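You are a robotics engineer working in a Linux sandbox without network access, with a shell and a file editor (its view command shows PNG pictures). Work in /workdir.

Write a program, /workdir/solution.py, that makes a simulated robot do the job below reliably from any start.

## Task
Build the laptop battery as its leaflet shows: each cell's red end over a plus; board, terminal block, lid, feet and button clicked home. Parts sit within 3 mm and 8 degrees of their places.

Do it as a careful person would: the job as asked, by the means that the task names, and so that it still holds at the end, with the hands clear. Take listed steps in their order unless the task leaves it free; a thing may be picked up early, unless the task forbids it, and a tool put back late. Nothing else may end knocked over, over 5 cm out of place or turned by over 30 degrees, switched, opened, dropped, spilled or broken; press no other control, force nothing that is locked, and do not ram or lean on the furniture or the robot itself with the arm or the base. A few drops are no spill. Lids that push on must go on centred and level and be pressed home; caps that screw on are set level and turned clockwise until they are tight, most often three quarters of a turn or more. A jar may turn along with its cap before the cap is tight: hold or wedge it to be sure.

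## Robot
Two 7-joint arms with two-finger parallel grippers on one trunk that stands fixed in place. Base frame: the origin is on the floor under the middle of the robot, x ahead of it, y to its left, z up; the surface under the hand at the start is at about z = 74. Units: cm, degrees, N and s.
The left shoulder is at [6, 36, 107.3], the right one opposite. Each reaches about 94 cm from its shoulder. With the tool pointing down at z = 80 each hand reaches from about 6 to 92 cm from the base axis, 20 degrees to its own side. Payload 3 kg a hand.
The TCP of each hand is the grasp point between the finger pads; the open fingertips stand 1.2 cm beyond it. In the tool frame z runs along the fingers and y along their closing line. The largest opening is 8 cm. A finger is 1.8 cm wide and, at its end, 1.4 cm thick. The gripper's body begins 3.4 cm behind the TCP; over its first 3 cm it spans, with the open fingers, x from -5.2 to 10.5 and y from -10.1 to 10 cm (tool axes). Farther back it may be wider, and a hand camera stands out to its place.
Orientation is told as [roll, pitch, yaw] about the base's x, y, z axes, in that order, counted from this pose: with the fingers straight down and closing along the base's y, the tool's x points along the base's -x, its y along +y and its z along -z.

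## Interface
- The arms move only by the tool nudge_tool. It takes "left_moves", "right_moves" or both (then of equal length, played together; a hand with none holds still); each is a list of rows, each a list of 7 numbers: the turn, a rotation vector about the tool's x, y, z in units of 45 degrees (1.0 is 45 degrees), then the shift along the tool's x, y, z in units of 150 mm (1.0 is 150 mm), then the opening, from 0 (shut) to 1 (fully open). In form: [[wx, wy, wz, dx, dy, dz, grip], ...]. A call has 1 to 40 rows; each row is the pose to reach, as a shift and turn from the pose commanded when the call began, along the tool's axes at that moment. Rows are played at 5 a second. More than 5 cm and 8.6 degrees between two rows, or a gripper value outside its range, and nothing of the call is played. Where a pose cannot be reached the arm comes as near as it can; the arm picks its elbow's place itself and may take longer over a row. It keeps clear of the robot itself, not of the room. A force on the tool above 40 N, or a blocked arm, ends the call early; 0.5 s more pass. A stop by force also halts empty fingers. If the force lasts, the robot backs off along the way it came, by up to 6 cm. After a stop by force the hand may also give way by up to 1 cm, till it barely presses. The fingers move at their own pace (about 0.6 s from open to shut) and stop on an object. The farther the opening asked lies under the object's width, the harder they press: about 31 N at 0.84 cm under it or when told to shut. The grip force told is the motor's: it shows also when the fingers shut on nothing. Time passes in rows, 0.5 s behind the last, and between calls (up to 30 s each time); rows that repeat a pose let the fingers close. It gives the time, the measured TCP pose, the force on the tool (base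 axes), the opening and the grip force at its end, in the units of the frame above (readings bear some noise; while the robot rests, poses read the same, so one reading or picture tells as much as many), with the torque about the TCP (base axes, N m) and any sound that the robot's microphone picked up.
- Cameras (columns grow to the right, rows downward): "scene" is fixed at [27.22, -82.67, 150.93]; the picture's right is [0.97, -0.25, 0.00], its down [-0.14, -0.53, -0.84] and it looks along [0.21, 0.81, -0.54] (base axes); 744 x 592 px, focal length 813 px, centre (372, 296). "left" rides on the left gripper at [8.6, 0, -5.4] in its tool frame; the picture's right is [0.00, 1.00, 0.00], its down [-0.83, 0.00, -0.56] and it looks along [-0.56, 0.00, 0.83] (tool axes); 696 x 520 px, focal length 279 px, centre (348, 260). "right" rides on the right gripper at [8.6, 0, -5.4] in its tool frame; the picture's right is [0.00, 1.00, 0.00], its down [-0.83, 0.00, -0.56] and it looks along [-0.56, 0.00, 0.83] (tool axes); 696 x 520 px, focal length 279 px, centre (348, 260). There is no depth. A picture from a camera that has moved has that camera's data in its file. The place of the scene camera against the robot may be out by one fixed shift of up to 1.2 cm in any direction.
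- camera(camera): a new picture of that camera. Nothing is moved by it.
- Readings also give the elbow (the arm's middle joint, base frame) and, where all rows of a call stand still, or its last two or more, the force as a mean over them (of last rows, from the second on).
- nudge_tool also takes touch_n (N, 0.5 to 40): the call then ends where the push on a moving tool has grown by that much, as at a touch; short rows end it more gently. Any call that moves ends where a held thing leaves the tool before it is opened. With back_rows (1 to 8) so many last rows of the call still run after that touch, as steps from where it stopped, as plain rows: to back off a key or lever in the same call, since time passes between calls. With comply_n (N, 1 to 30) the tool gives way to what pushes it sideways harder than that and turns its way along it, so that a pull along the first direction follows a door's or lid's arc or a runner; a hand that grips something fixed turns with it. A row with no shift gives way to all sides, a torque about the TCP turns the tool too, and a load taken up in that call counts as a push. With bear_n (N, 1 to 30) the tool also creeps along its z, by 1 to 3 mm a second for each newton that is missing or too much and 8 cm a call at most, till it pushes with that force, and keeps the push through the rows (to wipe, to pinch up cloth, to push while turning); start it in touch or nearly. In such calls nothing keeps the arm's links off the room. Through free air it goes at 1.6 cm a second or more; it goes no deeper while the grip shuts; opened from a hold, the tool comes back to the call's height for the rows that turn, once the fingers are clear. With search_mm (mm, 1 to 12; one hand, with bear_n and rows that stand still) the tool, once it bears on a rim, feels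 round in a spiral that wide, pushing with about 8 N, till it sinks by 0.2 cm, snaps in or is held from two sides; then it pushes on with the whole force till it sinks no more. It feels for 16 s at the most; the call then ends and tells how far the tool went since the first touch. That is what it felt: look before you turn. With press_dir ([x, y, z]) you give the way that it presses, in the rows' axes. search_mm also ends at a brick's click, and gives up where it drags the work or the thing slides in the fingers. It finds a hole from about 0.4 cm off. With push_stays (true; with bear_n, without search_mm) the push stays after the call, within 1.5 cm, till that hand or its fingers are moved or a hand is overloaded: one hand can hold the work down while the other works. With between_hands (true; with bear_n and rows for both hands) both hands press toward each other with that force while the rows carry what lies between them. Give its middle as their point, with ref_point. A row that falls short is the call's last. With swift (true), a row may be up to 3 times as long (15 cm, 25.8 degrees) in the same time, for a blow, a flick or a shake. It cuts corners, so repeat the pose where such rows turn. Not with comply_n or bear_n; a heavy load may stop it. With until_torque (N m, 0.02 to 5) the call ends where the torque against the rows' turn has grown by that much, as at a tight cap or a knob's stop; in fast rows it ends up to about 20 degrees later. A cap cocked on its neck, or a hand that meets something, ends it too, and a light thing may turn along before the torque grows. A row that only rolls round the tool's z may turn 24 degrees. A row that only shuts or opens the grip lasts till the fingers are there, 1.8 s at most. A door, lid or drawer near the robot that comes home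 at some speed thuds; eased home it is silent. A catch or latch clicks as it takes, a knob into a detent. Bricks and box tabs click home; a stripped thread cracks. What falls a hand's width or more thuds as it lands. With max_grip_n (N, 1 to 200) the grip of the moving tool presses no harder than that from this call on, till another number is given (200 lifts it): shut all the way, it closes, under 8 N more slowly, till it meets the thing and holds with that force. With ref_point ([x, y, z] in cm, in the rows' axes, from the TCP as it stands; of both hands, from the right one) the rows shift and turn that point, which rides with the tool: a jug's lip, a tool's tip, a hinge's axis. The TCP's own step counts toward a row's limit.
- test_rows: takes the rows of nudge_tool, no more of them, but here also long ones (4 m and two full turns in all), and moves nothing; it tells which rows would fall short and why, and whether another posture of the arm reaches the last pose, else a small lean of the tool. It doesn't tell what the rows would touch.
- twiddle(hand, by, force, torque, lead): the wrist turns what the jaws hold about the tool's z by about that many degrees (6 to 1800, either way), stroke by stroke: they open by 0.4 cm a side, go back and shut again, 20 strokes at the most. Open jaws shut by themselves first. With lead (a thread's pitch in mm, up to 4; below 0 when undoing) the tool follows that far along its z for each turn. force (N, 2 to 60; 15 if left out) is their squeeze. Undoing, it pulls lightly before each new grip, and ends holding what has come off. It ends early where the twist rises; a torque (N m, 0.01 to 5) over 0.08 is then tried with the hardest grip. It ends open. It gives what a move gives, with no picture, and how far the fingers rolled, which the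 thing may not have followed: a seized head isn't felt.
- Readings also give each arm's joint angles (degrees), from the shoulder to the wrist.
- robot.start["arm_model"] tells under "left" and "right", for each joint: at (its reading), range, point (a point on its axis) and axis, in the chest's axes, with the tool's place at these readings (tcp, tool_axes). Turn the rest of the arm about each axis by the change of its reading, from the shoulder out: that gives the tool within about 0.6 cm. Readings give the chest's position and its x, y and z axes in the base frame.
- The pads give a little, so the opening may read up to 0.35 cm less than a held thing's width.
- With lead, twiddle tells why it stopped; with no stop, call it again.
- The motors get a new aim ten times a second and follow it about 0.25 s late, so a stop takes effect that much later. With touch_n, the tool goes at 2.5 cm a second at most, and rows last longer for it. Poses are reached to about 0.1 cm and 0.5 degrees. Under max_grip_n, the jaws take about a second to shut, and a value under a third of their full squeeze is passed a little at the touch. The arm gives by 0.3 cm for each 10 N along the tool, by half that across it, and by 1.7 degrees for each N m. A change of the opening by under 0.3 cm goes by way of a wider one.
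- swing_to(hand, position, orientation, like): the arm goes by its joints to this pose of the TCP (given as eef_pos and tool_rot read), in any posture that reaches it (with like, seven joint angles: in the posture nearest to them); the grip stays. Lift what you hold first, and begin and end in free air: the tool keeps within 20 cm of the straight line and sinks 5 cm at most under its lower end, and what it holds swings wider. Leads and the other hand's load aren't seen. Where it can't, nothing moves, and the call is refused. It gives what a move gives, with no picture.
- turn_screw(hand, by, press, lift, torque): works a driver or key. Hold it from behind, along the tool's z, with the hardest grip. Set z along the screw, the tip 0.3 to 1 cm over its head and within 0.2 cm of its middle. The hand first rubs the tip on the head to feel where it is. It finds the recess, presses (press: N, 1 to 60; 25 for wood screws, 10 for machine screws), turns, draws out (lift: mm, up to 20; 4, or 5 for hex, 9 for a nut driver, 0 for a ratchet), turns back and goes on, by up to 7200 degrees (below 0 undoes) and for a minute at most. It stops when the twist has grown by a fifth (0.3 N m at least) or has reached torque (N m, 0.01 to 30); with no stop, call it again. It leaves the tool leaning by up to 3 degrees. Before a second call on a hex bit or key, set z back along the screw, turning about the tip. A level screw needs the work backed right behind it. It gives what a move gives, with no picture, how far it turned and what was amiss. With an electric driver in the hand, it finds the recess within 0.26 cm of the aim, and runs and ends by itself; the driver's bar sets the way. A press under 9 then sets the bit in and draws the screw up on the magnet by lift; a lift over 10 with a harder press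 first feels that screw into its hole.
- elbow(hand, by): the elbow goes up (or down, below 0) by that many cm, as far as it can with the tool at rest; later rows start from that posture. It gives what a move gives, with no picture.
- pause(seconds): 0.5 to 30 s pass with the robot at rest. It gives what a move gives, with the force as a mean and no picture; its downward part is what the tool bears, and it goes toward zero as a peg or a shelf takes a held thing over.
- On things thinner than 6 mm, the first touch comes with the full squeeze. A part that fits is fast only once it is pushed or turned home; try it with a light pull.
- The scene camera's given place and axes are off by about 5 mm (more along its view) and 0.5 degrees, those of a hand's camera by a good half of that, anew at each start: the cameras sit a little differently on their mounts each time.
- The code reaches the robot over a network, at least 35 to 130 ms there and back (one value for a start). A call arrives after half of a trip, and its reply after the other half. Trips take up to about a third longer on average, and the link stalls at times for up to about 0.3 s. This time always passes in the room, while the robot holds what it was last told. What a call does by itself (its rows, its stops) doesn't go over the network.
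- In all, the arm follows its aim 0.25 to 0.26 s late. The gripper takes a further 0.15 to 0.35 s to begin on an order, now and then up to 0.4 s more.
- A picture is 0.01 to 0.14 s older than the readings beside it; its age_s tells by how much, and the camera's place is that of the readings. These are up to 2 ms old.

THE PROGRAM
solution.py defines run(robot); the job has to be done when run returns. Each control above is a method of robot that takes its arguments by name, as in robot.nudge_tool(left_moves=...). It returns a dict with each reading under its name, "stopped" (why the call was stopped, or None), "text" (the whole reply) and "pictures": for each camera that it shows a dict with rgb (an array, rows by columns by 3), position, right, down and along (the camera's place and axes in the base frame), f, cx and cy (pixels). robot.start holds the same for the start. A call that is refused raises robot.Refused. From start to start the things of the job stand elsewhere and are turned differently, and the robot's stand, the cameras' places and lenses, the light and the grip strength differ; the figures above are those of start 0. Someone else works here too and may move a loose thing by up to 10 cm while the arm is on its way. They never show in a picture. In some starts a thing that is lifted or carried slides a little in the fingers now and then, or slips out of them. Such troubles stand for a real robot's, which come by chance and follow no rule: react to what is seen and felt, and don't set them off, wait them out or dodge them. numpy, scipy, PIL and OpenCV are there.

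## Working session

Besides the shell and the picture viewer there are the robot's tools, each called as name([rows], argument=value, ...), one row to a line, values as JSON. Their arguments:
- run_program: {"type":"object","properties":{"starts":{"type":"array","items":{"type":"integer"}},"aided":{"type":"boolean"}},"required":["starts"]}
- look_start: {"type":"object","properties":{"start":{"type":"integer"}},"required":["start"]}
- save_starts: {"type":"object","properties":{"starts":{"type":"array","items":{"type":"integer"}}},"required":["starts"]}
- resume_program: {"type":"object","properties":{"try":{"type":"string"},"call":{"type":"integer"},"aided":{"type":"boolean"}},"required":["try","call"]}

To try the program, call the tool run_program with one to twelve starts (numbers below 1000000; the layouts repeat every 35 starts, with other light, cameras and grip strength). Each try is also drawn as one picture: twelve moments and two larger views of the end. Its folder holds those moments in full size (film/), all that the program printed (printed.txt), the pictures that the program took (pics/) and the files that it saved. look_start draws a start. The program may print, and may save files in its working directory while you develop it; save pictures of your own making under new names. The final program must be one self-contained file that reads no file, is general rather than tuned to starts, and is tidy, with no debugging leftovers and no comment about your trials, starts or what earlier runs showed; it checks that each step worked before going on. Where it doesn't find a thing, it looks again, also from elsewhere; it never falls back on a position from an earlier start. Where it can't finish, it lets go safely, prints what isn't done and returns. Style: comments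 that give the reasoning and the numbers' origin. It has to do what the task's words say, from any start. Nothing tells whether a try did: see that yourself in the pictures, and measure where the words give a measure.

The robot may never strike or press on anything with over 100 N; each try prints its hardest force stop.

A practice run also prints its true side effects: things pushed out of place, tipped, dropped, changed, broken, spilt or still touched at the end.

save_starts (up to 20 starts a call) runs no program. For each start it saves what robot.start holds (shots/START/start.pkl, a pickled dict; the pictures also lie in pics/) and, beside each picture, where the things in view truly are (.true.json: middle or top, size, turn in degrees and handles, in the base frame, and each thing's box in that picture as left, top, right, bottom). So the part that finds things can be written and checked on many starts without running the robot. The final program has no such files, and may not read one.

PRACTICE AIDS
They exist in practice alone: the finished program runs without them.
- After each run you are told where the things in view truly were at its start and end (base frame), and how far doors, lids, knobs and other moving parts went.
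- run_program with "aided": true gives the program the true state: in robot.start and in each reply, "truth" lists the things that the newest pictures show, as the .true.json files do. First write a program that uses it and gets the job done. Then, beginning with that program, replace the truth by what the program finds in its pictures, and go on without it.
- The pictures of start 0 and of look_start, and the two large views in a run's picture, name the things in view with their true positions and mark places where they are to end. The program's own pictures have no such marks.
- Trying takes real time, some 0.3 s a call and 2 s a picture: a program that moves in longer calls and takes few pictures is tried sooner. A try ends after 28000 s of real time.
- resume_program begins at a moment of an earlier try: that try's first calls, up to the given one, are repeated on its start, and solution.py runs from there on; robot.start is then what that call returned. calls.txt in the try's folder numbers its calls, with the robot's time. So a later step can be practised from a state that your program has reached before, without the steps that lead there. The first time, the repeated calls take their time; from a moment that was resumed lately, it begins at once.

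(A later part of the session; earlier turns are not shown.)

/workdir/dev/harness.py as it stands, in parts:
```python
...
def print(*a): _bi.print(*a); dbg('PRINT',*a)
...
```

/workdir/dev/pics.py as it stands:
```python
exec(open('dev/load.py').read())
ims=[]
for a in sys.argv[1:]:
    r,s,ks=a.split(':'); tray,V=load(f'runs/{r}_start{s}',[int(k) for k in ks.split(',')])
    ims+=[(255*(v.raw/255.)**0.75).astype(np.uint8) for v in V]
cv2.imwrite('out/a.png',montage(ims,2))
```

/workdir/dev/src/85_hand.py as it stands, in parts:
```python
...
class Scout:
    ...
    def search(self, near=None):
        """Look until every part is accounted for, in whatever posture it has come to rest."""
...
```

run_program(starts=[8,6,10,17,25,31,34,18,19,20,22,29], aided=true)

```text
start 8: the program ran to its end; ended at 997 s after 575 calls; force stops 3, the hardest at 42 N; side effects: none; picture: runs/017_start8/film.png
truly, at the start (base frame, cm): battery cell middle [68.5, 44.4, 74.9], turned 32.0 degrees; battery cell middle [34.0, 39.6, 75.1], turned 33.0 degrees; battery cell middle [57.9, 31.0, 74.9], turned -25.0 degrees; battery cell middle [65.6, 22.5, 74.9], turned -106.0 degrees; battery cell middle [52.2, 50.2, 74.9], turned 110.0 degrees; battery cell middle [35.5, 48.3, 74.9], turned 138.0 degrees; contact plate middle [35.0, 6.1, 74.2], turned -123.0 degrees; contact plate middle [29.9, 23.6, 74.9], turned 31.0 degrees; contact plate middle [38.6, 33.2, 74.9], turned -95.0 degrees; contact plate middle [29.0, 15.1, 74.9], turned -175.0 degrees; protection board middle [36.2, 10.5, 75.4], turned -90.0 degrees; terminal block middle [28.4, 31.1, 75.2], turned -159.0 degrees; battery lid middle [61.9, 3.5, 74.9], turned 99.0 degrees; battery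 foot middle [42.8, 5.3, 74.5], turned 90.0 degrees; battery foot middle [42.7, 18.3, 74.5], turned -35.0 degrees; release button middle [38.4, 1.7, 74.6], turned 15.0 degrees
truly, at the end (base frame, cm): terminal block middle [48.8, 3.0, 76.3], turned -90.0 degrees; battery lid middle [48.8, 15.4, 76.9], turned -90.0 degrees; battery foot middle [48.7, 7.0, 77.8], turned 75.0 degrees; battery foot middle [48.8, 26.2, 77.8], turned -34.0 degrees; release button middle [48.8, 21.6, 77.9], turned 90.0 degrees; cell rest middle [48.2, 40.0, 74.3], turned -90.0 degrees; slotted stand middle [36.2, 18.5, 74.6], turned -90.0 degrees; battery shell middle [48.8, 15.4, 75.4], turned -90.0 degrees; parts stand middle [46.2, -76.0, 74.7], turned -90.0 degrees
Looking again, as the hand did not arrive (stopped in row 1 (left hand): the held thing left the tool; the commanded pose is now the measured one).
Looking again, as the lid is not in the fingers.
The battery is built.

start 6: the program ran to its end; ended at 1056 s after 602 calls; force stops 3, the hardest at 44 N; side effects: none; picture: runs/017_start6/film.png
truly, at the start (base frame, cm): battery cell middle [45.0, 29.5, 74.9], turned 112.0 degrees; battery cell middle [48.5, 43.8, 74.9], turned -133.0 degrees; battery cell middle [63.5, 50.4, 74.9], turned -179.0 degrees; battery cell middle [86.0, 39.0, 74.9], turned -98.0 degrees; battery cell middle [73.3, 49.8, 74.9], turned -16.0 degrees; battery cell middle [79.4, 33.7, 74.9], turned -107.0 degrees; contact plate middle [53.3, 5.1, 74.9], turned 88.0 degrees; contact plate middle [58.5, 34.2, 74.9], turned 100.0 degrees; contact plate middle [65.9, -7.1, 74.9], turned -66.0 degrees; contact plate middle [47.7, -6.6, 74.9], turned -42.0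 degrees; protection board middle [53.6, 13.6, 75.4], turned -92.0 degrees; terminal block middle [55.0, -2.8, 75.2], turned -110.0 degrees; battery lid middle [74.1, 14.1, 74.9], turned -90.0 degrees; battery foot middle [47.5, -0.7, 74.5], turned 73.0 degrees; battery foot middle [75.9, -6.1, 74.5], turned 22.0 degrees; release button middle [71.5, -8.3, 74.6], turned -25.0 degrees
truly, at the end (base frame, cm): terminal block middle [63.7, 3.0, 76.3], turned -90.0 degrees; battery lid middle [63.8, 15.4, 76.9], turned -90.0 degrees; battery foot middle [63.7, 26.2, 77.8], turned 58.0 degrees; battery foot middle [63.8, 7.0, 77.8], turned 22.0 degrees; release button middle [63.7, 21.6, 77.9], turned -90.0 degrees; slotted stand middle [53.9, 21.7, 74.6], turned -92.0 degrees; battery shell middle [63.8, 15.4, 75.4], turned -90.0 degrees; cell rest middle [63.4, 40.5, 74.3], turned -89.0 degrees
Looking again, as the contact plate does not go in.
Looking again, as the cell is no longer where it was.
The battery is built.

start 10: the program ran to its end; ended at 2163 s after 1418 calls; force stops 12, the hardest at 43 N; side effects: none; picture: runs/017_start10/film.png
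truly, at the start (base frame, cm): battery cell middle [58.5, 36.0, 74.9], turned -44.0 degrees; battery cell middle [50.9, 43.7, 74.9], turned -137.0 degrees; battery cell middle [74.7, 31.7, 74.9], turned 86.0 degrees; battery cell middle [72.5, 55.6, 74.9], turned 6.0 degrees; battery cell middle [76.7, 39.2, 74.9], turned 2.0 degrees; battery cell middle [91.5, 49.3, 74.9], turned -177.0 degrees; contact plate middle [50.2, 25.5, 74.9], turned -134.0 degrees; contact plate middle [54.0, 53.0, 74.9], turned 146.0 degrees; contact plate middle [48.6, 31.9, 74.9], turned -174.0 degrees; contact plate middle [58.4, 4.6, 74.9], turned -56.0 degrees; protection board middle [58.8, 13.1, 75.4], turned -86.0 degrees; terminal block middle [74.4, 9.1, 75.2], turned 164.0 degrees; battery lid middle [79.9, 19.5, 74.9], turned -90.0 degrees; battery foot middle [49.2, 7.9, 74.5], turned 135.0 degrees; battery foot middle [62.0, -4.7, 74.5], turned -166.0 degrees; release button middle [49.7, 14.9, 74.6], turned -113.0 degrees
truly, at the end (base frame, cm): terminal block middle [68.7, 8.1, 76.3], turned 90.0 degrees; battery lid middle [68.7, 20.5, 76.9], turned -90.0 degrees; battery foot middle [49.1, 8.0, 74.5], turned 135.0 degrees; battery foot middle [62.0, -4.7, 74.5], turned -166.0 degrees; release button middle [49.7, 14.9, 74.6], turned -113.0 degrees; slotted stand middle [58.1, 21.1, 74.6], turned -86.0 degrees; cell rest middle [68.2, 45.0, 74.3], turned -90.0 degrees
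The terminal block is down at its place, but no click was heard.
The terminal block is down at its place, but no click was heard.
The terminal block is down at its place, but no click was heard.
The terminal block is down at its place, but no click was heard.
The terminal block is down at its place, but no click was heard.
The terminal block is down at its place, but no click was heard.
Looking again, as the terminal block does not go in.
The terminal block is down at its place, but no click was heard.
Looking again, as the foot does not go in.
Not built in: lid, foot, foot, button.

start 17: the program ran to its end; ended at 1020 s after 585 calls; force stops 4, the hardest at 43 N; side effects: none; picture: runs/017_start17/film.png
truly, at the start (base frame, cm): battery cell middle [51.0, 71.8, 74.9], turned -169.0 degrees; battery cell middle [41.3, 53.8, 75.1], turned 132.0 degrees; battery cell middle [35.1, 60.5, 75.2], turned 6.0 degrees; battery cell middle [61.5, 70.0, 74.9], turned -53.0 degrees; battery cell middle [37.6, 67.9, 74.9], turned 11.0 degrees; battery cell middle [61.7, 57.8, 75.2], turned 35.0 degrees; contact plate middle [51.9, 54.8, 74.6], turned 90.0 degrees; contact plate middle [35.4, 17.5, 74.9], turned 160.0 degrees; contact plate middle [46.1, 13.0, 74.9], turned -57.0 degrees; contact plate middle [39.5, 12.5, 74.9], turned -151.0 degrees; protection board middle [39.0, 28.7, 75.4], turned -90.0 degrees; terminal block middle [30.1, 30.6, 75.2], turned 77.0 degrees; battery lid middle [59.5, 33.5, 74.9], turned 79.0 degrees; battery foot middle [44.0, 17.2, 74.5], turned 157.0 degrees; battery foot middle [53.3, 17.0, 74.5], turned -115.0 degrees; release button middle [31.9, 24.9, 74.6], turned 110.0 degrees
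truly, at the end (base frame, cm): terminal block middle [48.8, 23.1, 76.3], turned 90.0 degrees; battery lid middle [48.7, 35.5, 76.9], turned -89.0 degrees; battery foot middle [48.8, 27.1, 77.8], turned 177.0 degrees; battery foot middle [48.6, 46.3, 77.8], turned -115.0 degrees; release button middle [48.7, 41.7, 77.9], turned 90.0 degrees; slotted stand middle [39.1, 36.7, 74.6], turned -90.0 degrees; cell rest middle [48.2, 60.0, 74.3], turned -90.0 degrees; battery shell middle [48.7, 35.5, 75.4], turned -90.0 degrees; charger middle [47.5, -77.0, 75.0], turned -85.0 degrees
Looking again, as the hand did not arrive (stopped in row 14 (left hand): the held thing left the tool; the commanded pose is now the measured one).
The lid is down at its place, but no click was heard.
The battery is built.

start 25: the program ran to its end; ended at 921 s after 516 calls; force stops 2, the hardest at 42 N; side effects: none; picture: runs/017_start25/film.png
truly, at the start (base frame, cm): battery cell middle [71.4, 50.6, 74.9], turned -180.0 degrees; battery cell middle [59.0, 32.0, 74.9], turned 178.0 degrees; battery cell middle [80.0, 46.9, 74.9], turned -109.0 degrees; battery cell middle [46.1, 33.3, 74.9], turned -3.0 degrees; battery cell middle [44.7, 47.6, 74.9], turned -66.0 degrees; battery cell middle [70.3, 31.5, 74.9], turned 170.0 degrees; contact plate middle [43.5, 19.4, 74.9], turned 56.0 degrees; contact plate middle [58.4, 52.6, 74.9], turned -82.0 degrees; contact plate middle [53.8, 44.8, 74.6], turned 90.0 degrees; contact plate middle [69.3, -8.8, 74.9], turned 58.0 degrees; protection board middle [51.2, 9.2, 75.4], turned -95.0 degrees; terminal block middle [55.7, 1.4, 75.2], turned 70.0 degrees; battery lid middle [76.8, 14.8, 74.9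], turned -84.0 degrees; battery foot middle [50.2, 2.3, 74.5], turned -156.0 degrees; battery foot middle [55.4, -10.0, 74.5], turned -132.0 degrees; release button middle [51.3, -10.3, 74.6], turned 42.0 degrees
truly, at the end (base frame, cm): terminal block middle [63.7, 3.1, 76.3], turned 90.0 degrees; battery lid middle [63.7, 15.5, 76.9], turned -90.0 degrees; battery foot middle [63.8, 26.3, 77.8], turned -157.0 degrees; battery foot middle [63.7, 7.1, 77.8], turned -132.0 degrees; release button middle [63.8, 21.7, 77.9], turned 90.0 degrees; cell rest middle [63.2, 40.0, 74.3], turned -90.0 degrees; slotted stand middle [51.9, 17.2, 74.6], turned -95.0 degrees; battery shell middle [63.7, 15.5, 75.4], turned -90.0 degrees
Looking again, as the contact plate is no longer where it was.
The battery is built.

start 31: the program ran to its end; ended at 1016 s after 607 calls; force stops 0; side effects: none; picture: runs/017_start31/film.png
truly, at the start (base frame, cm): battery cell middle [58.2, 50.0, 75.3], turned -90.0 degrees; battery cell middle [84.6, 47.8, 74.9], turned 97.0 degrees; battery cell middle [76.6, 59.1, 74.9], turned 63.0 degrees; battery cell middle [50.6, 54.6, 74.9], turned 112.0 degrees; battery cell middle [60.1, 58.1, 74.9], turned 157.0 degrees; battery cell middle [69.3, 59.6, 74.9], turned -124.0 degrees; contact plate middle [50.0, 47.1, 74.9], turned 155.0 degrees; contact plate middle [87.0, 33.2, 74.9], turned 169.0 degrees; contact plate middle [63.3, 41.6, 74.9], turned -94.0 degrees; contact plate middle [54.8, 21.9, 74.7], turned -175.0 degrees; protection board middle [58.6, 20.0, 75.4], turned -85.0 degrees; terminal block middle [74.5, 32.3, 75.2], turned 170.0 degrees; battery lid middle [79.9, 24.5, 74.9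], turned -90.0 degrees; battery foot middle [70.7, -1.0, 74.5], turned 130.0 degrees; battery foot middle [58.8, 1.2, 74.5], turned -139.0 degrees; release button middle [57.3, 8.3, 74.6], turned -88.0 degrees
truly, at the end (base frame, cm): battery cell middle [70.4, 34.8, 76.0], turned -90.0 degrees; battery cell middle [67.0, 20.5, 76.0], turned -90.0 degrees; battery cell middle [70.3, 27.6, 76.0], turned -90.0 degrees; battery cell middle [67.0, 35.0, 76.0], turned -89.0 degrees; battery cell middle [70.4, 20.6, 76.0], turned -90.0 degrees; battery cell middle [67.0, 27.8, 76.0], turned -90.0 degrees; contact plate middle [68.7, 31.3, 76.0], turned -92.0 degrees; contact plate middle [68.7, 24.1, 76.0], turned 90.0 degrees; contact plate middle [68.7, 38.5, 76.0], turned -90.0 degrees; contact plate middle [68.7, 16.9, 76.0], turned -90.0 degrees; protection board middle [68.8, 13.5, 75.8], turned 90.0 degrees; terminal block middle [74.5, 32.3, 75.2], turned 170.0 degrees; battery lid middle [79.9, 24.5, 74.9], turned -90.0 degrees; battery foot middle [70.7, -1.0, 74.5], turned 130.0 degrees; battery foot middle [58.8, 1.2, 74.5], turned -139.0 degrees; release button middle [57.3, 8.3, 74.6], turned -88.0 degrees
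Looking again, as the contact plate is not in the fingers.
Looking again, as the board is not seen in its place.
Looking again, as the board is not in the fingers.
Looking again, as there is no way to grip a board.
Looking again, as there is no way to grip a board.
Looking again, as there is no way to grip a board.
Looking again, as there is no way to grip a board.
Looking again, as there is no way to grip a board.
Looking again, as there is no way to grip a board.
Looking again, as there is no way to grip a board.
Not built in: board, terminal block, lid, foot, foot, button.

start 34: the program ran to its end; ended at 809 s after 473 calls; force stops 2, the hardest at 42 N; side effects: none; picture: runs/017_start34/film.png
truly, at the start (base frame, cm): battery cell middle [60.2, 40.3, 75.3], turned -55.0 degrees; battery cell middle [47.9, 37.1, 74.9], turned -142.0 degrees; battery cell middle [80.8, 41.9, 74.9], turned -86.0 degrees; battery cell middle [48.6, 54.2, 74.9], turned -85.0 degrees; battery cell middle [70.6, 31.5, 74.9], turned 114.0 degrees; battery cell middle [54.4, 55.0, 74.9], turned -84.0 degrees; contact plate middle [83.2, 42.5, 74.2], turned -174.0 degrees; contact plate middle [67.0, -3.7, 74.9], turned -136.0 degrees; contact plate middle [43.8, 26.2, 74.9], turned 155.0 degrees; contact plate middle [46.5, 44.2, 74.9], turned -104.0 degrees; protection board middle [50.9, 14.5, 75.4], turned -98.0 degrees; terminal block middle [46.3, 1.6, 75.2], turned -44.0 degrees; battery lid middle [77.7, 17.2, 74.9], turned -88.0 degrees; battery foot middle [49.9, 9.5, 74.5], turned 85.0 degrees; battery foot middle [63.8, 1.8, 74.5], turned -18.0 degrees; release button middle [67.4, 1.0, 74.6], turned -98.0 degrees
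truly, at the end (base frame, cm): terminal block middle [63.7, 8.1, 76.3], turned -91.0 degrees; battery lid middle [63.7, 20.5, 76.9], turned -90.0 degrees; battery foot middle [63.6, 12.1, 77.8], turned 70.0 degrees; battery foot middle [63.7, 31.3, 77.8], turned -2.0 degrees; release button middle [63.7, 26.7, 77.9], turned -90.0 degrees; cell rest middle [63.2, 45.0, 74.3], turned -90.0 degrees; slotted stand middle [52.1, 22.4, 74.6], turned -98.0 degrees; battery shell middle [63.7, 20.5, 75.4], turned -90.0 degrees
The battery is built.

start 18: the program ran to its end; ended at 913 s after 535 calls; force stops 4, the hardest at 43 N; side effects: none; picture: runs/017_start18/film.png
truly, at the start (base frame, cm): battery cell middle [33.0, 28.0, 74.9], turned 83.0 degrees; battery cell middle [35.8, 52.3, 74.9], turned 70.0 degrees; battery cell middle [47.7, 27.5, 74.9], turned -101.0 degrees; battery cell middle [80.5, 46.2, 74.9], turned -64.0 degrees; battery cell middle [49.5, 37.2, 74.9], turned -154.0 degrees; battery cell middle [63.0, 31.8, 74.9], turned -96.0 degrees; contact plate middle [64.2, 55.7, 74.9], turned 44.0 degrees; contact plate middle [43.8, 11.3, 75.2], turned 27.0 degrees; contact plate middle [40.5, 40.8, 75.3], turned 120.0 degrees; contact plate middle [38.0, 5.9, 74.9], turned -74.0 degrees; protection board middle [41.2, 15.5, 75.4], turned -90.0 degrees; terminal block middle [46.1, -2.2, 75.2], turned 28.0 degrees; battery lid middle [65.7, 7.5, 74.9], turned 81.0 degrees; battery foot middle [65.4, 23.9, 74.5], turned -7.0 degrees; battery foot middle [71.4, 29.5, 74.5], turned -35.0 degrees; release button middle [40.9, -0.2, 74.6], turned -92.0 degrees
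truly, at the end (base frame, cm): terminal block middle [53.7, 8.1, 76.3], turned 90.0 degrees; battery lid middle [53.7, 20.5, 76.9], turned -90.0 degrees; battery foot middle [53.8, 31.3, 77.8], turned -22.0 degrees; battery foot middle [53.7, 12.1, 77.8], turned -19.0 degrees; release button middle [53.7, 26.7, 77.9], turned -90.0 degrees; cell rest middle [53.2, 45.0, 74.3], turned -90.0 degrees; slotted stand middle [41.2, 23.5, 74.6], turned -90.0 degrees
Looking again, as something is in the way.
The battery is built.

start 19: the program ran to its end; ended at 858 s after 478 calls; force stops 3, the hardest at 43 N; side effects: none; picture: runs/017_start19/film.png
truly, at the start (base frame, cm): battery cell middle [37.0, 50.7, 75.2], turned -177.0 degrees; battery cell middle [42.9, 18.8, 74.9], turned 98.0 degrees; battery cell middle [66.7, 47.4, 74.9], turned -108.0 degrees; battery cell middle [63.2, 60.4, 74.9], turned -38.0 degrees; battery cell middle [54.5, 56.1, 75.1], turned -136.0 degrees; battery cell middle [32.4, 58.5, 74.9], turned 101.0 degrees; contact plate middle [45.1, 59.8, 74.9], turned 18.0 degrees; contact plate middle [41.8, 7.2, 74.9], turned 180.0 degrees; contact plate middle [34.9, 34.2, 75.2], turned 30.0 degrees; contact plate middle [33.8, 42.0, 74.9], turned 22.0 degrees; protection board middle [34.8, 14.2, 75.4], turned -94.0 degrees; terminal block middle [54.6, 0.3, 75.2], turned 157.0 degrees; battery lid middle [60.1, 25.0, 74.9], turned -92.0 degrees; battery foot middle [60.0, 0.6, 74.5], turned 81.0 degrees; battery foot middle [54.1, 13.5, 74.5], turned 102.0 degrees; release button middle [30.2, 41.4, 74.6], turned 87.0 degrees
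truly, at the end (base frame, cm): terminal block middle [48.7, 13.1, 76.3], turned 90.0 degrees; battery lid middle [48.8, 25.5, 76.9], turned -90.0 degrees; battery foot middle [48.8, 36.3, 77.8], turned 95.0 degrees; battery foot middle [48.7, 17.1, 77.8], turned 121.0 degrees; release button middle [48.8, 31.7, 77.9], turned 90.0 degrees; cell rest middle [49.7, 49.6, 74.3], turned -90.0 degrees; battery shell middle [48.7, 25.5, 75.4], turned -90.0 degrees; slotted stand middle [35.4, 22.2, 74.6], turned -94.0 degrees; parts stand middle [46.2, -66.0, 74.7], turned -90.0 degrees
Looking again, as there is no free way.
The battery is built.

start 20: the program ran to its end; ended at 811 s after 482 calls; force stops 0; side effects: none; picture: runs/017_start20/film.png
truly, at the start (base frame, cm): battery cell middle [38.4, 26.4, 74.9], turned 94.0 degrees; battery cell middle [58.3, 49.8, 74.9], turned -116.0 degrees; battery cell middle [61.5, 39.4, 75.3], turned -93.0 degrees; battery cell middle [42.2, 48.3, 74.9], turned 76.0 degrees; battery cell middle [41.9, 38.9, 74.9], turned 26.0 degrees; battery cell middle [71.4, 37.1, 75.3], turned -18.0 degrees; contact plate middle [48.5, 27.8, 75.2], turned 30.0 degrees; contact plate middle [42.3, 30.6, 74.9], turned -8.0 degrees; contact plate middle [59.9, -5.4, 74.9], turned -70.0 degrees; contact plate middle [77.5, 26.8, 74.9], turned 173.0 degrees; protection board middle [46.4, 7.9, 75.4], turned -91.0 degrees; terminal block middle [39.0, 0.3, 75.2], turned 5.0 degrees; battery lid middle [69.2, 12.9, 74.9], turned -94.0 degrees; battery foot middle [54.4, -4.9, 74.5], turned -9.0 degrees; battery foot middle [37.8, 13.0, 74.5], turned 33.0 degrees; release button middle [50.9, -10.3, 74.6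], turned -162.0 degrees
truly, at the end (base frame, cm): battery cell middle [57.0, 17.7, 76.0], turned -90.0 degrees; battery cell middle [57.0, 10.4, 76.0], turned -90.0 degrees; battery cell middle [60.3, 24.9, 76.0], turned -90.0 degrees; battery cell middle [60.4, 10.4, 76.0], turned -90.0 degrees; battery cell middle [60.4, 17.7, 76.0], turned -90.0 degrees; battery cell middle [56.9, 24.8, 76.0], turned -90.0 degrees; contact plate middle [58.7, 21.3, 76.0], turned 91.0 degrees; contact plate middle [58.7, 14.1, 76.0], turned -90.0 degrees; contact plate middle [58.7, 28.5, 76.0], turned -90.0 degrees; contact plate middle [58.6, 6.9, 76.0], turned 90.0 degrees; protection board middle [58.8, 4.5, 75.7], turned -90.0 degrees; battery lid middle [69.2, 12.9, 74.9], turned -94.0 degrees; battery foot middle [54.4, -4.9, 74.5], turned -9.0 degrees; release button middle [50.9, -10.3, 74.6], turned -162.0 degrees; small drive middle [43.5, -42.7, 74.5], turned -86.0 degrees; computer board middle [47.2, -28.0, 74.8], turned -92.0 degrees
Looking again, as the board is not seen in its place.
Looking again, as the board is not home.
Looking again, as there is no way to grip a board.
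Looking again, as there is no way to grip a board.
Looking again, as there is no way to grip a board.
Looking again, as there is no way to grip a board.
Looking again, as there is no way to grip a board.
Looking again, as the hand did not arrive (out of reach).
Looking again, as the hand did not arrive (out of reach).
Looking again, as the hand did not arrive (out of reach).
Looking again, as the hand did not arrive (out of reach).
Looking again, as the hand did not arrive (out of reach).
Looking again, as the hand did not arrive (out of reach).
Looking again, as the hand did not arrive (out of reach).
Not built in: board, terminal block, lid, foot, foot, button.

start 22: the program ran to its end; ended at 814 s after 473 calls; force stops 3, the hardest at 42 N; side effects: none; picture: runs/017_start22/film.png
truly, at the start (base frame, cm): battery cell middle [43.9, 42.6, 74.9], turned -156.0 degrees; battery cell middle [66.1, 53.5, 74.9], turned -51.0 degrees; battery cell middle [82.6, 44.0, 74.9], turned 77.0 degrees; battery cell middle [51.6, 37.0, 75.2], turned 48.0 degrees; battery cell middle [86.1, 54.2, 74.9], turned -51.0 degrees; battery cell middle [47.0, 52.3, 74.9], turned -126.0 degrees; contact plate middle [57.8, 17.6, 74.9], turned -169.0 degrees; contact plate middle [51.5, -1.9, 74.9], turned -131.0 degrees; contact plate middle [60.0, 44.0, 75.5], turned 58.0 degrees; contact plate middle [62.6, 0.0, 74.9], turned -112.0 degrees; protection board middle [50.4, 9.5, 75.4], turned -88.0 degrees; terminal block middle [48.9, -9.8, 75.2], turned 37.0 degrees; battery lid middle [78.0, 19.5, 74.9], turned -100.0 degrees; battery foot middle [43.4, 21.4, 74.5], turned -85.0 degrees; battery foot middle [50.3, 4.5, 74.5], turned -83.0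 degrees; release button middle [46.0, 32.3, 74.6], turned -92.0 degrees
truly, at the end (base frame, cm): terminal block middle [63.8, 8.0, 76.3], turned 90.0 degrees; battery lid middle [63.8, 20.4, 76.9], turned -90.0 degrees; battery foot middle [63.8, 12.0, 77.8], turned -88.0 degrees; battery foot middle [63.7, 31.2, 77.8], turned -97.0 degrees; release button middle [63.7, 26.6, 77.9], turned -90.0 degrees; cell rest middle [62.6, 42.6, 74.3], turned -90.0 degrees; slotted stand middle [50.2, 17.5, 74.6], turned -88.0 degrees; battery shell middle [63.8, 20.4, 75.4], turned -90.0 degrees
Looking again, as the contact plate is not in the fingers.
Looking again, as the hand did not rise (stopped in row 1 (left hand): the held thing left the tool; the commanded pose is now the measured one).
The battery is built.

start 29: the program ran to its end; ended at 2510 s after 1894 calls; force stops 1, the hardest at 40 N; side effects: none; picture: runs/017_start29/film.png
truly, at the start (base frame, cm): battery cell middle [44.9, 45.3, 74.9], turned 49.0 degrees; battery cell middle [44.5, 55.0, 74.9], turned -2.0 degrees; battery cell middle [71.5, 53.1, 75.4], turned 63.0 degrees; battery cell middle [61.4, 46.8, 75.3], turned -98.0 degrees; battery cell middle [49.6, 35.6, 74.9], turned -9.0 degrees; battery cell middle [82.8, 51.9, 74.9], turned -48.0 degrees; contact plate middle [51.5, 55.0, 75.2], turned -173.0 degrees; contact plate middle [74.6, 40.4, 74.9], turned 27.0 degrees; contact plate middle [46.3, 7.6, 74.9], turned 118.0 degrees; contact plate middle [44.0, 14.5, 74.9], turned -167.0 degrees; protection board middle [51.7, 13.7, 75.4], turned -93.0 degrees; terminal block middle [57.3, -0.2, 75.2], turned 107.0 degrees; battery lid middle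 [77.1, 21.3, 74.9], turned 85.0 degrees; battery foot middle [52.7, -0.2, 74.5], turned -140.0 degrees; battery foot middle [56.0, 6.1, 74.5], turned 26.0 degrees; release button middle [66.7, 7.4, 74.6], turned 64.0 degrees
truly, at the end (base frame, cm): battery cell middle [62.0, 27.6, 76.0], turned -90.0 degrees; battery cell middle [62.1, 20.4, 76.0], turned -90.0 degrees; battery cell middle [65.5, 20.4, 76.0], turned -90.0 degrees; battery cell middle [65.5, 34.8, 76.0], turned -90.0 degrees; battery cell middle [65.5, 27.7, 76.0], turned -90.0 degrees; battery cell middle [62.1, 34.8, 76.0], turned -90.0 degrees; contact plate middle [63.7, 16.9, 76.0], turned 90.0 degrees; contact plate middle [63.8, 24.1, 76.0], turned 92.0 degrees; contact plate middle [63.8, 38.5, 76.0], turned 91.0 degrees; contact plate middle [63.7, 31.3, 76.0], turned -90.0 degrees; protection board middle [63.7, 15.2, 76.0], turned -90.0 degrees; terminal block middle [63.8, 13.0, 76.3], turned 90.0 degrees; battery lid middle [65.5, 24.6, 78.0], turned -83.0 degrees; battery foot middle [52.7, -0.2, 74.5], turned -140.0 degrees; battery foot middle [56.0, 6.1, 74.5], turned 26.0 degrees; release button middle [66.7, 7.4, 74.6], turned 64.0 degrees
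Looking again, as the hand did not arrive (stopped in row 7 (left hand): the held thing left the tool; the commanded pose is now the measured one).
Not built in: lid, foot, foot, button.
```

```bash
cd /workdir && cat > dev/sum.py <<'E'
import sys,re
run,st=sys.argv[1:3]; a,b=(int(x) for x in (sys.argv[3:5] or (0,1e9)))
n=0;pic=0
for l in open(f'runs/{run}_start{st}/log.txt'):
    l=re.sub(r'\s+',' ',l).replace('[ ','[').replace(' ]',']').replace('contact ','').replace('terminal ','')
    if l.startswith(' . '):
        n=int(l.split()[1])
        if ' pic ' in l: pic=int(l.split()[-1])
        if not re.search('limit|blocked|leant|pop|thud|left the tool',l): continue
        l=re.sub(r' q \[[^]]*\]| F \[[^]]*\]|in row \d+ \(left hand\): |; the com[a-z ]*|\(the readings[a-z ]*','',l)
    elif l.startswith('THERE'):
        w=l.split(); s,t=float(w[-3]),float(w[-2]); d=[float(x) for x in l.split('[')[1].split(']')[0].split()]
        if w[-1]=='True' and s*min(1,max(0,(t-.05)/.4))>.3 and (d[0]**2+d[1]**2+d[2]**2)**.5<.29: continue
    elif not l.startswith(('PLAN','PRINT','EXAM','INJECT','MARK','REAL','Trace')): continue
    if a<=n<=b: print(n,'p%d'%pic,l[:150])
E
python dev/sum.py 017 10 340 620 | head -40; echo; python dev/sum.py 017 29 330 640 | head -30
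```

```text
362 p67  . 362 t626 {'touch_n': 26.0} [68.76, 10.25, 78.13] [0.2, -0.2, -90.0] w 0.02 e 32 the force on the tool passed its limit at 41 N | board [-0. 0. 2.1]
363 p67 PLAN block True 0.41 [74.46 9.12 76.47 -0.01 -0.06 0. -16.05] 3.6 
393 p73 THERE block True 1 0.3 [0.31 -0.05 0.02 0.01 0.03 -0.46] 0.8 0.51 True 
407 p80 MARK block [-0.02 -0.04 1.] 0.92 [11.98 11.16 18.19] 
407 p80 MARK block [0.02 0.04 -1.] -0.0 [11.32 3.27 2.12] 
407 p80 EXAMINED block [68.74 8.13 76.31] 0.7 [68.72 8.14 76.28] [-0.02 -0.04 1.] 0.71 
413 p80  . 413 t706 {'touch_n': 35.0} [68.86, 8.31, 78.72] [0.1, -0.2, -90.0] w 0.02 e 31 the force on the tool passed its limit at 43 N | block [-0.2 -0.1 2.
414 p80 PRINT The block is down at its place, but no click was heard. 
421 p83 THERE block True 1 0.3 [-0.31 -0.03 0.02 -0.01 -0.02 -0.55] 0.71 0.53 True 
435 p90 MARK block [-0.01 -0.02 1.] 0.91 [11.25 11.15 17.82] 
435 p90 MARK block [0.01 0.02 -1.] -0.0 [14.21 2.05 1.87] 
435 p90 EXAMINED block [68.77 8.09 76.33] 0.7 [68.73 8.07 76.27] [-0.01 -0.02 1.] 0.71 
438 p90  . 438 t740 {'touch_n': 26.0} [68.8, 8.39, 78.75] [0.0, -0.1, -89.8] w 0.12 e 31 the force on the tool passed its limit at 43 N | block [-0.3 -0. 2.5]
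442 p90  . 442 t749 {'touch_n': 35.0} [68.97, 8.29, 78.74] [-0.1, -0.2, -89.8] w 0.03 e 31 the force on the tool passed its limit at 42 N | block [-0.2 -0.2 2
443 p90 PRINT The block is down at its place, but no click was heard. 
450 p93 THERE block True 1 0.3 [0.34 0.03 -0. -0.01 0.03 -0.73] 0.78 0.49 True 
464 p100 MARK block [-0.01 -0.03 1.] 0.91 [10.96 11.16 17.48] 
464 p100 MARK block [0.01 0.03 -1.] -0.0 [12.42 2.15 1.53] 
464 p100 EXAMINED block [68.74 8.05 76.29] 0.76 [68.76 8.09 76.27] [-0.01 -0.03 1.] 0.72 
470 p100  . 470 t789 {'touch_n': 35.0} [68.89, 8.41, 78.73] [0.0, 0.1, -89.7] w 1.41 e 31 the force on the tool passed its limit at 42 N | block [-0.4 -0.1 2.4
471 p100 PRINT The block is down at its place, but no click was heard. 
478 p103 THERE block True 1 0.3 [0.33 0.02 0.01 0. 0.02 -0.66] 0.77 0.51 True 
492 p110 MARK block [-0.01 -0.02 1.] 0.91 [11.23 11.36 18.11] 
492 p110 MARK block [0.01 0.02 -1.] -0.0 [13.44 1.85 1.69] 
492 p110 EXAMINED block [68.76 8.04 76.26] 0.76 [68.75 8.08 76.25] [-0.01 -0.02 1.] 0.73 
498 p110  . 498 t830 {'touch_n': 35.0} [68.77, 8.34, 78.74] [0.0, 0.1, -89.9] w 0.03 e 31 the force on the tool passed its limit at 41 N | block [-0.2 -0.1 2.4
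499 p110 PRINT The block is down at its place, but no click was heard. 
506 p113 THERE block True 1 0.3 [0.32 0.02 0.02 0.02 0.03 -0.55] 0.76 0.53 True 
520 p120 MARK block [-0. -0.03 1.] 0.93 [19.7 5.28 11.34] 
520 p120 MARK block [0. 0.03 -1.] -0.0 [10.91 1.97 1.42] 
520 p120 EXAMINED block [68.42 8.14 77.99] 0.65 [68.73 8.11 76.34] [-0. -0.03 1.] 0.68 
526 p120  . 526 t871 {'touch_n': 35.0} [68.85, 8.36, 78.75] [-0.1, 0.0, -90.0] w 0.99 e 31 the force on the tool passed its limit at 42 N | block [-0.4 -0.1 2.
527 p120 PRINT The block is down at its place, but no click was heard. 
534 p123 THERE block True 1 0.3 [-0.34 0.08 0.01 0. -0.02 -0.23] 0.8 0.54 True 
548 p130 MARK block [-0.01 -0.01 1.] 0.9 [20.88 12.12 21.64] 
548 p130 MARK block [0.01 0.01 -1.] -0.0 [8.91 2.67 1.94] 
548 p130 EXAMINED block [68.67 8.19 76.45] 0.62 [68.66 8.09 76.29] [-0.01 -0.01 1.] 0.72 
551 p130  . 551 t905 {'touch_n': 26.0} [68.71, 8.36, 78.74] [-0.2, 0.1, -90.0] w 0.0 e 32 the force on the tool passed its limit at 41 N | block [-0.4 0.1 2.4]
555 p130  . 555 t914 {'touch_n': 35.0} [68.94, 8.29, 78.72] [0.0, -0.1, -90.0] w 0.0 e 32 the force on the tool passed its limit at 42 N | block [-0.3 -0.1 2.4
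556 p130 PRINT The block is down at its place, but no click was heard. 

337 p70 EXAMINED lid [65.46 25.23 77.53] 0.21 
373 p86 EXAMINED lid [63.59 29.74 78.14] 0.23 
381 p90 EXAMINED lid [61.42 26.11 77.77] 0.22 
443 p121 EXAMINED lid [61.46 26.58 77.74] 0.25 
475 p137 EXAMINED lid [62.18 29.68 77.16] 0.26 
489 p144 EXAMINED lid [63.61 25.16 77.08] 0.31 
521 p160 EXAMINED lid [61.41 26.09 77.83] 0.22 
529 p164 EXAMINED lid [63.54 30.01 77.45] 0.22 
561 p180 EXAMINED lid [61.83 29.68 77.29] 0.22 
575 p187 EXAMINED lid [63.54 25.46 77.1] 0.27 
607 p203 EXAMINED lid [61.52 26.47 77.66] 0.24 
639 p219 EXAMINED lid [62.18 29.51 77.15] 0.28 
```

```bash
cd /workdir && grep -H "limit\|leant\|blocked" runs/017_start*/log.txt | grep -v start10 | sed -E 's/runs.017_start//; s/.log.txt//; s/ q \[[^]]*\] e -?[0-9]+//; s/ F \[[^]]*\]//; s/in row [0-9]+ \(left hand\): //; s/the force on the tool passed its limit at 40 N \(the readings are from/LIM/' | cut -c1-150
```

```text
17:  . 420 t716 {'touch_n': 26.0} [48.79, 25.26, 78.13] [-0.1, 0.1, -90.4] w 0.17 the force on the tool passed its limit at 42 N (the readings are fro
17:  . 498 t872 {'touch_n': 35.0} [48.87, 35.43, 78.54] [0.3, 0.1, -90.5] w 0.0 the force on the tool passed its limit at 43 N (the readings are from 
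17:  . 538 t935 {'touch_n': 26.0} [48.92, 27.14, 79.51] [0.3, 0.1, -89.9] w 0.34 the force on the tool passed its limit at 43 N (the readings are from
17:  . 569 t992 {'touch_n': 26.0} [49.1, 46.54, 79.5] [0.5, 0.2, -89.7] w 1.35 the force on the tool passed its limit at 41 N (the readings are from  
18:  . 148 t243  [64.33, 55.41, 76.73] [-0.7, -18.4, 109.0] w 0.31 LIM   | plate [ 0.3 -0.   1.8] tilt 1
18:  . 407 t693 {'touch_n': 26.0} [53.95, 10.28, 78.13] [0.2, -0.1, -90.2] w 0.01 the force on the tool passed its limit at 42 N (the readings are fro
18:  . 501 t864 {'touch_n': 26.0} [53.79, 12.05, 79.55] [0.0, -0.1, -90.3] w 0.16 the force on the tool passed its limit at 41 N (the readings are fro
18:  . 526 t902 {'touch_n': 26.0} [54.02, 26.86, 79.82] [0.4, -0.2, -90.2] w 0.01 the force on the tool passed its limit at 43 N (the readings are fro
19:  . 354 t639 {'touch_n': 26.0} [48.73, 15.33, 78.11] [0.1, -0.2, -89.9] w 1.41 the force on the tool passed its limit at 42 N (the readings are fro
19:  . 447 t807 {'touch_n': 26.0} [48.83, 17.13, 79.55] [0.2, -0.1, -90.2] w 1.34 the force on the tool passed its limit at 43 N (the readings are fro
19:  . 469 t847 {'touch_n': 26.0} [48.91, 31.73, 79.84] [0.2, -0.1, -90.4] w 0.05 the force on the tool passed its limit at 42 N (the readings are fro
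22:  . 347 t610 {'touch_n': 26.0} [63.75, 10.01, 78.14] [0.1, -0.3, -90.1] w 0.25 the force on the tool passed its limit at 41 N (the readings are fro
22:  . 440 t764 {'touch_n': 26.0} [63.86, 12.03, 79.53] [0.3, -0.2, -89.9] w 0.03 the force on the tool passed its limit at 41 N (the readings are fro
22:  . 464 t803 {'touch_n': 26.0} [63.98, 26.72, 79.8] [0.0, 0.0, -89.9] w 1.43 the force on the tool passed its limit at 42 N (the readings are from 
25:  . 486 t874 {'touch_n': 26.0} [63.96, 7.03, 79.51] [0.1, -0.1, -90.2] w 1.37 the force on the tool passed its limit at 42 N (the readings are from
25:  . 507 t910 {'touch_n': 26.0} [63.8, 21.8, 79.6] [-0.2, 0.0, -89.9] w 0.91 the force on the tool passed its limit at 41 N (the readings are from  
29:  . 277 t465 {'touch_n': 26.0} [63.88, 14.9, 78.13] [0.0, -0.1, -89.9] w 0.59 LIM  | board [ 0.3 -0.2  2.1] tilt 0
34:  . 445 t766 {'touch_n': 26.0} [63.85, 11.92, 79.52] [0.3, 0.1, -90.3] w 0.01 the force on the tool passed its limit at 41 N (the readings are from
34:  . 464 t798 {'touch_n': 26.0} [64.03, 26.65, 79.82] [0.5, 0.0, -90.2] w 1.39 the force on the tool passed its limit at 42 N (the readings are from
6:  . 451 t814 {'touch_n': 26.0} [64.04, 5.32, 78.13] [0.3, 0.1, -90.0] w 1.42 the force on the tool passed its limit at 43 N (the readings are from  
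6:  . 569 t1008 {'touch_n': 26.0} [63.72, 6.92, 79.51] [0.2, 0.1, -90.3] w 0.0 the force on the tool passed its limit at 44 N (the readings are from  
6:  . 593 t1046 {'touch_n': 26.0} [63.99, 21.59, 79.82] [0.3, -0.1, -90.0] w 0.0 the force on the tool passed its limit at 42 N (the readings are from
8:  . 375 t660 {'touch_n': 26.0} [48.79, 5.24, 78.13] [0.2, -0.4, -89.8] w 0.06 LIM  | board [-0.1  0.   2.1] tilt 0
8:  . 431 t754  [62.82, -2.53, 76.52] [0.1, 0.1, 9.4] w 2.57 LIM   
8:  . 547 t954 {'touch_n': 26.0} [48.57, 7.02, 79.54] [0.3, 0.2, -90.7] w 0.03 the force on the tool passed its limit at 42 N (the readings are from  
```

```bash
cd /workdir && python dev/sum.py 017 10 557 900 | grep -v "MARK\|limit" | head -30; echo; python dev/sum.py 017 17 430 900 | grep -v "limit"; python dev/sum.py 017 29 300 336; python dev/pics.py 017:29:67,68
```

```text
563 p133 THERE block True 1 0.3 [-0.32 0.01 0.02 -0.03 -0.02 -0.41] 0.75 0.53 True 
577 p140 EXAMINED block [68.77 8.03 76.31] 0.69 [68.73 8.06 76.28] [-0. -0.01 1.] 0.68 
577 p140 PLAN block True 0.08 [68.72 8.05 77.6 0.44 -0.22 0. -90.52] 3.6 
616 p144  . 616 t1009 {'touch_n': 4.0} [68.89, 9.34, 78.13] [0.7, -9.0, -90.1] w 3.53 e 34 the force on the tool changed by as much as was asked{'heard': 'pop'
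618 p144 PRINT Looking again, as the block does not go in. 
632 p148 EXAMINED block [68.79 8.08 77.3] 0.0 [68.69 8.62 76.16] [0.01 0.99 0.1] 0.79 
638 p151 PLAN block False 6.08 [68.68 9.04 77.62 -25.04 -0.54 0. -90.85] 3.6 
662 p156 EXAMINED block [57.97 4.98 75.42] 0.0 [57.96 4.77 75.14] [-0. 0. 1.] 0.77 
662 p156 PLAN block True 1.51 [57.96 4.93 76.58 -18.02 -0.27 0. -89.17] 3.6 
692 p162 THERE block True 1 0.3 [-0.35 0.02 0.02 -0.03 -0. -0.14] 0.76 0.53 True 
706 p169 EXAMINED block [68.74 8.16 76.33] 0.68 [68.74 8.17 76.29] [-0. -0.03 1.] 0.69 
713 p169 PRINT The block is down at its place, but no click was heard. 
720 p172 PLAN lid True 5.25 [79.9 25.69 76.46 0.05 -0.08 0. 0.03] 2.62 
740 p175 THERE lid False 1 1.0 [0.18 -0.18 0.31 -0.96 0.23 0.4] 0.49 0.94 True 
744 p175 PLAN foot True 0.04 [49.2 7.91 75.46 -0. -0. 0. -89.94] 1.6 
781 p179 PRINT Looking again, as the foot does not go in. 
796 p183 EXAMINED foot [49.22 7.93 74.43] 0.0 [49.1 7.96 74.42] [-0. 0. 1.] 0.77 
803 p186 THERE lid True 1 0.3 [0.4 -0.02 0.07 0.18 0.03 -0.02] 0.86 0.87 True 

444 p100 MARK block [0. -0. 1.] 0.91 [14.99 11.64 21.5] 
444 p100 MARK block [-0. 0. -1.] -0.92 [23.55 14.27 23.3] 
444 p100 EXAMINED block [42.07 13.88 76.03] 0.0 [42.1 13.89 75.18] [0. -0. 1.] 0.75 
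444 p100 PLAN block True 0.21 [42.11 13.89 76.49 0.01 0.01 -0. -73.08] 3.6 
467 p106 PLAN lid True 1.14 [59.5 33.46 75.53 -0.11 0.03 0. -100.73] 5.8 
487 p108  . 487 t846 {'touch_n': 26.0} [48.66, 35.4, 77.49] [-0.5, -0.3, 91.5] w 5.75 e 37 the force on the tool changed by as much as was asked{'heard': 'snap
499 p109 PRINT The lid is down at its place, but no click was heard. 
499 p109 PLAN foot True 0.0 [53.23 16.94 75.49 0. -0. 0. -90.12] 1.6 
519 p112 PLAN foot True 0.0 [39.41 22.53 75.48 -0. 0. 0. -90.12] 1.6 
539 p115 PLAN button True 1.61 [31.93 24.78 75.91 16.91 6.21 -0. -69.9] 1.0 
585 p121 PRINT The battery is built. 
585 p121 REAL 1327 cpu 37 
305 p58 PLAN lid True 6.16 [76.61 15.17 76.39 0.13 -0.12 0. -4.73] 2.62 
314 p59  . 314 t524 [63.76, 31.33, 81.32] [0.1, -0.2, -176.6] w 0.0 e 44 the held thing left the tool
314 p59 PRINT Looking again, as the hand did not arrive (stopped in row 7 (left hand): the held thing left the tool; the commanded pose is now the measured on
329 p66 EXAMINED lid [63.75 25.27 76.98] 0.23 
```

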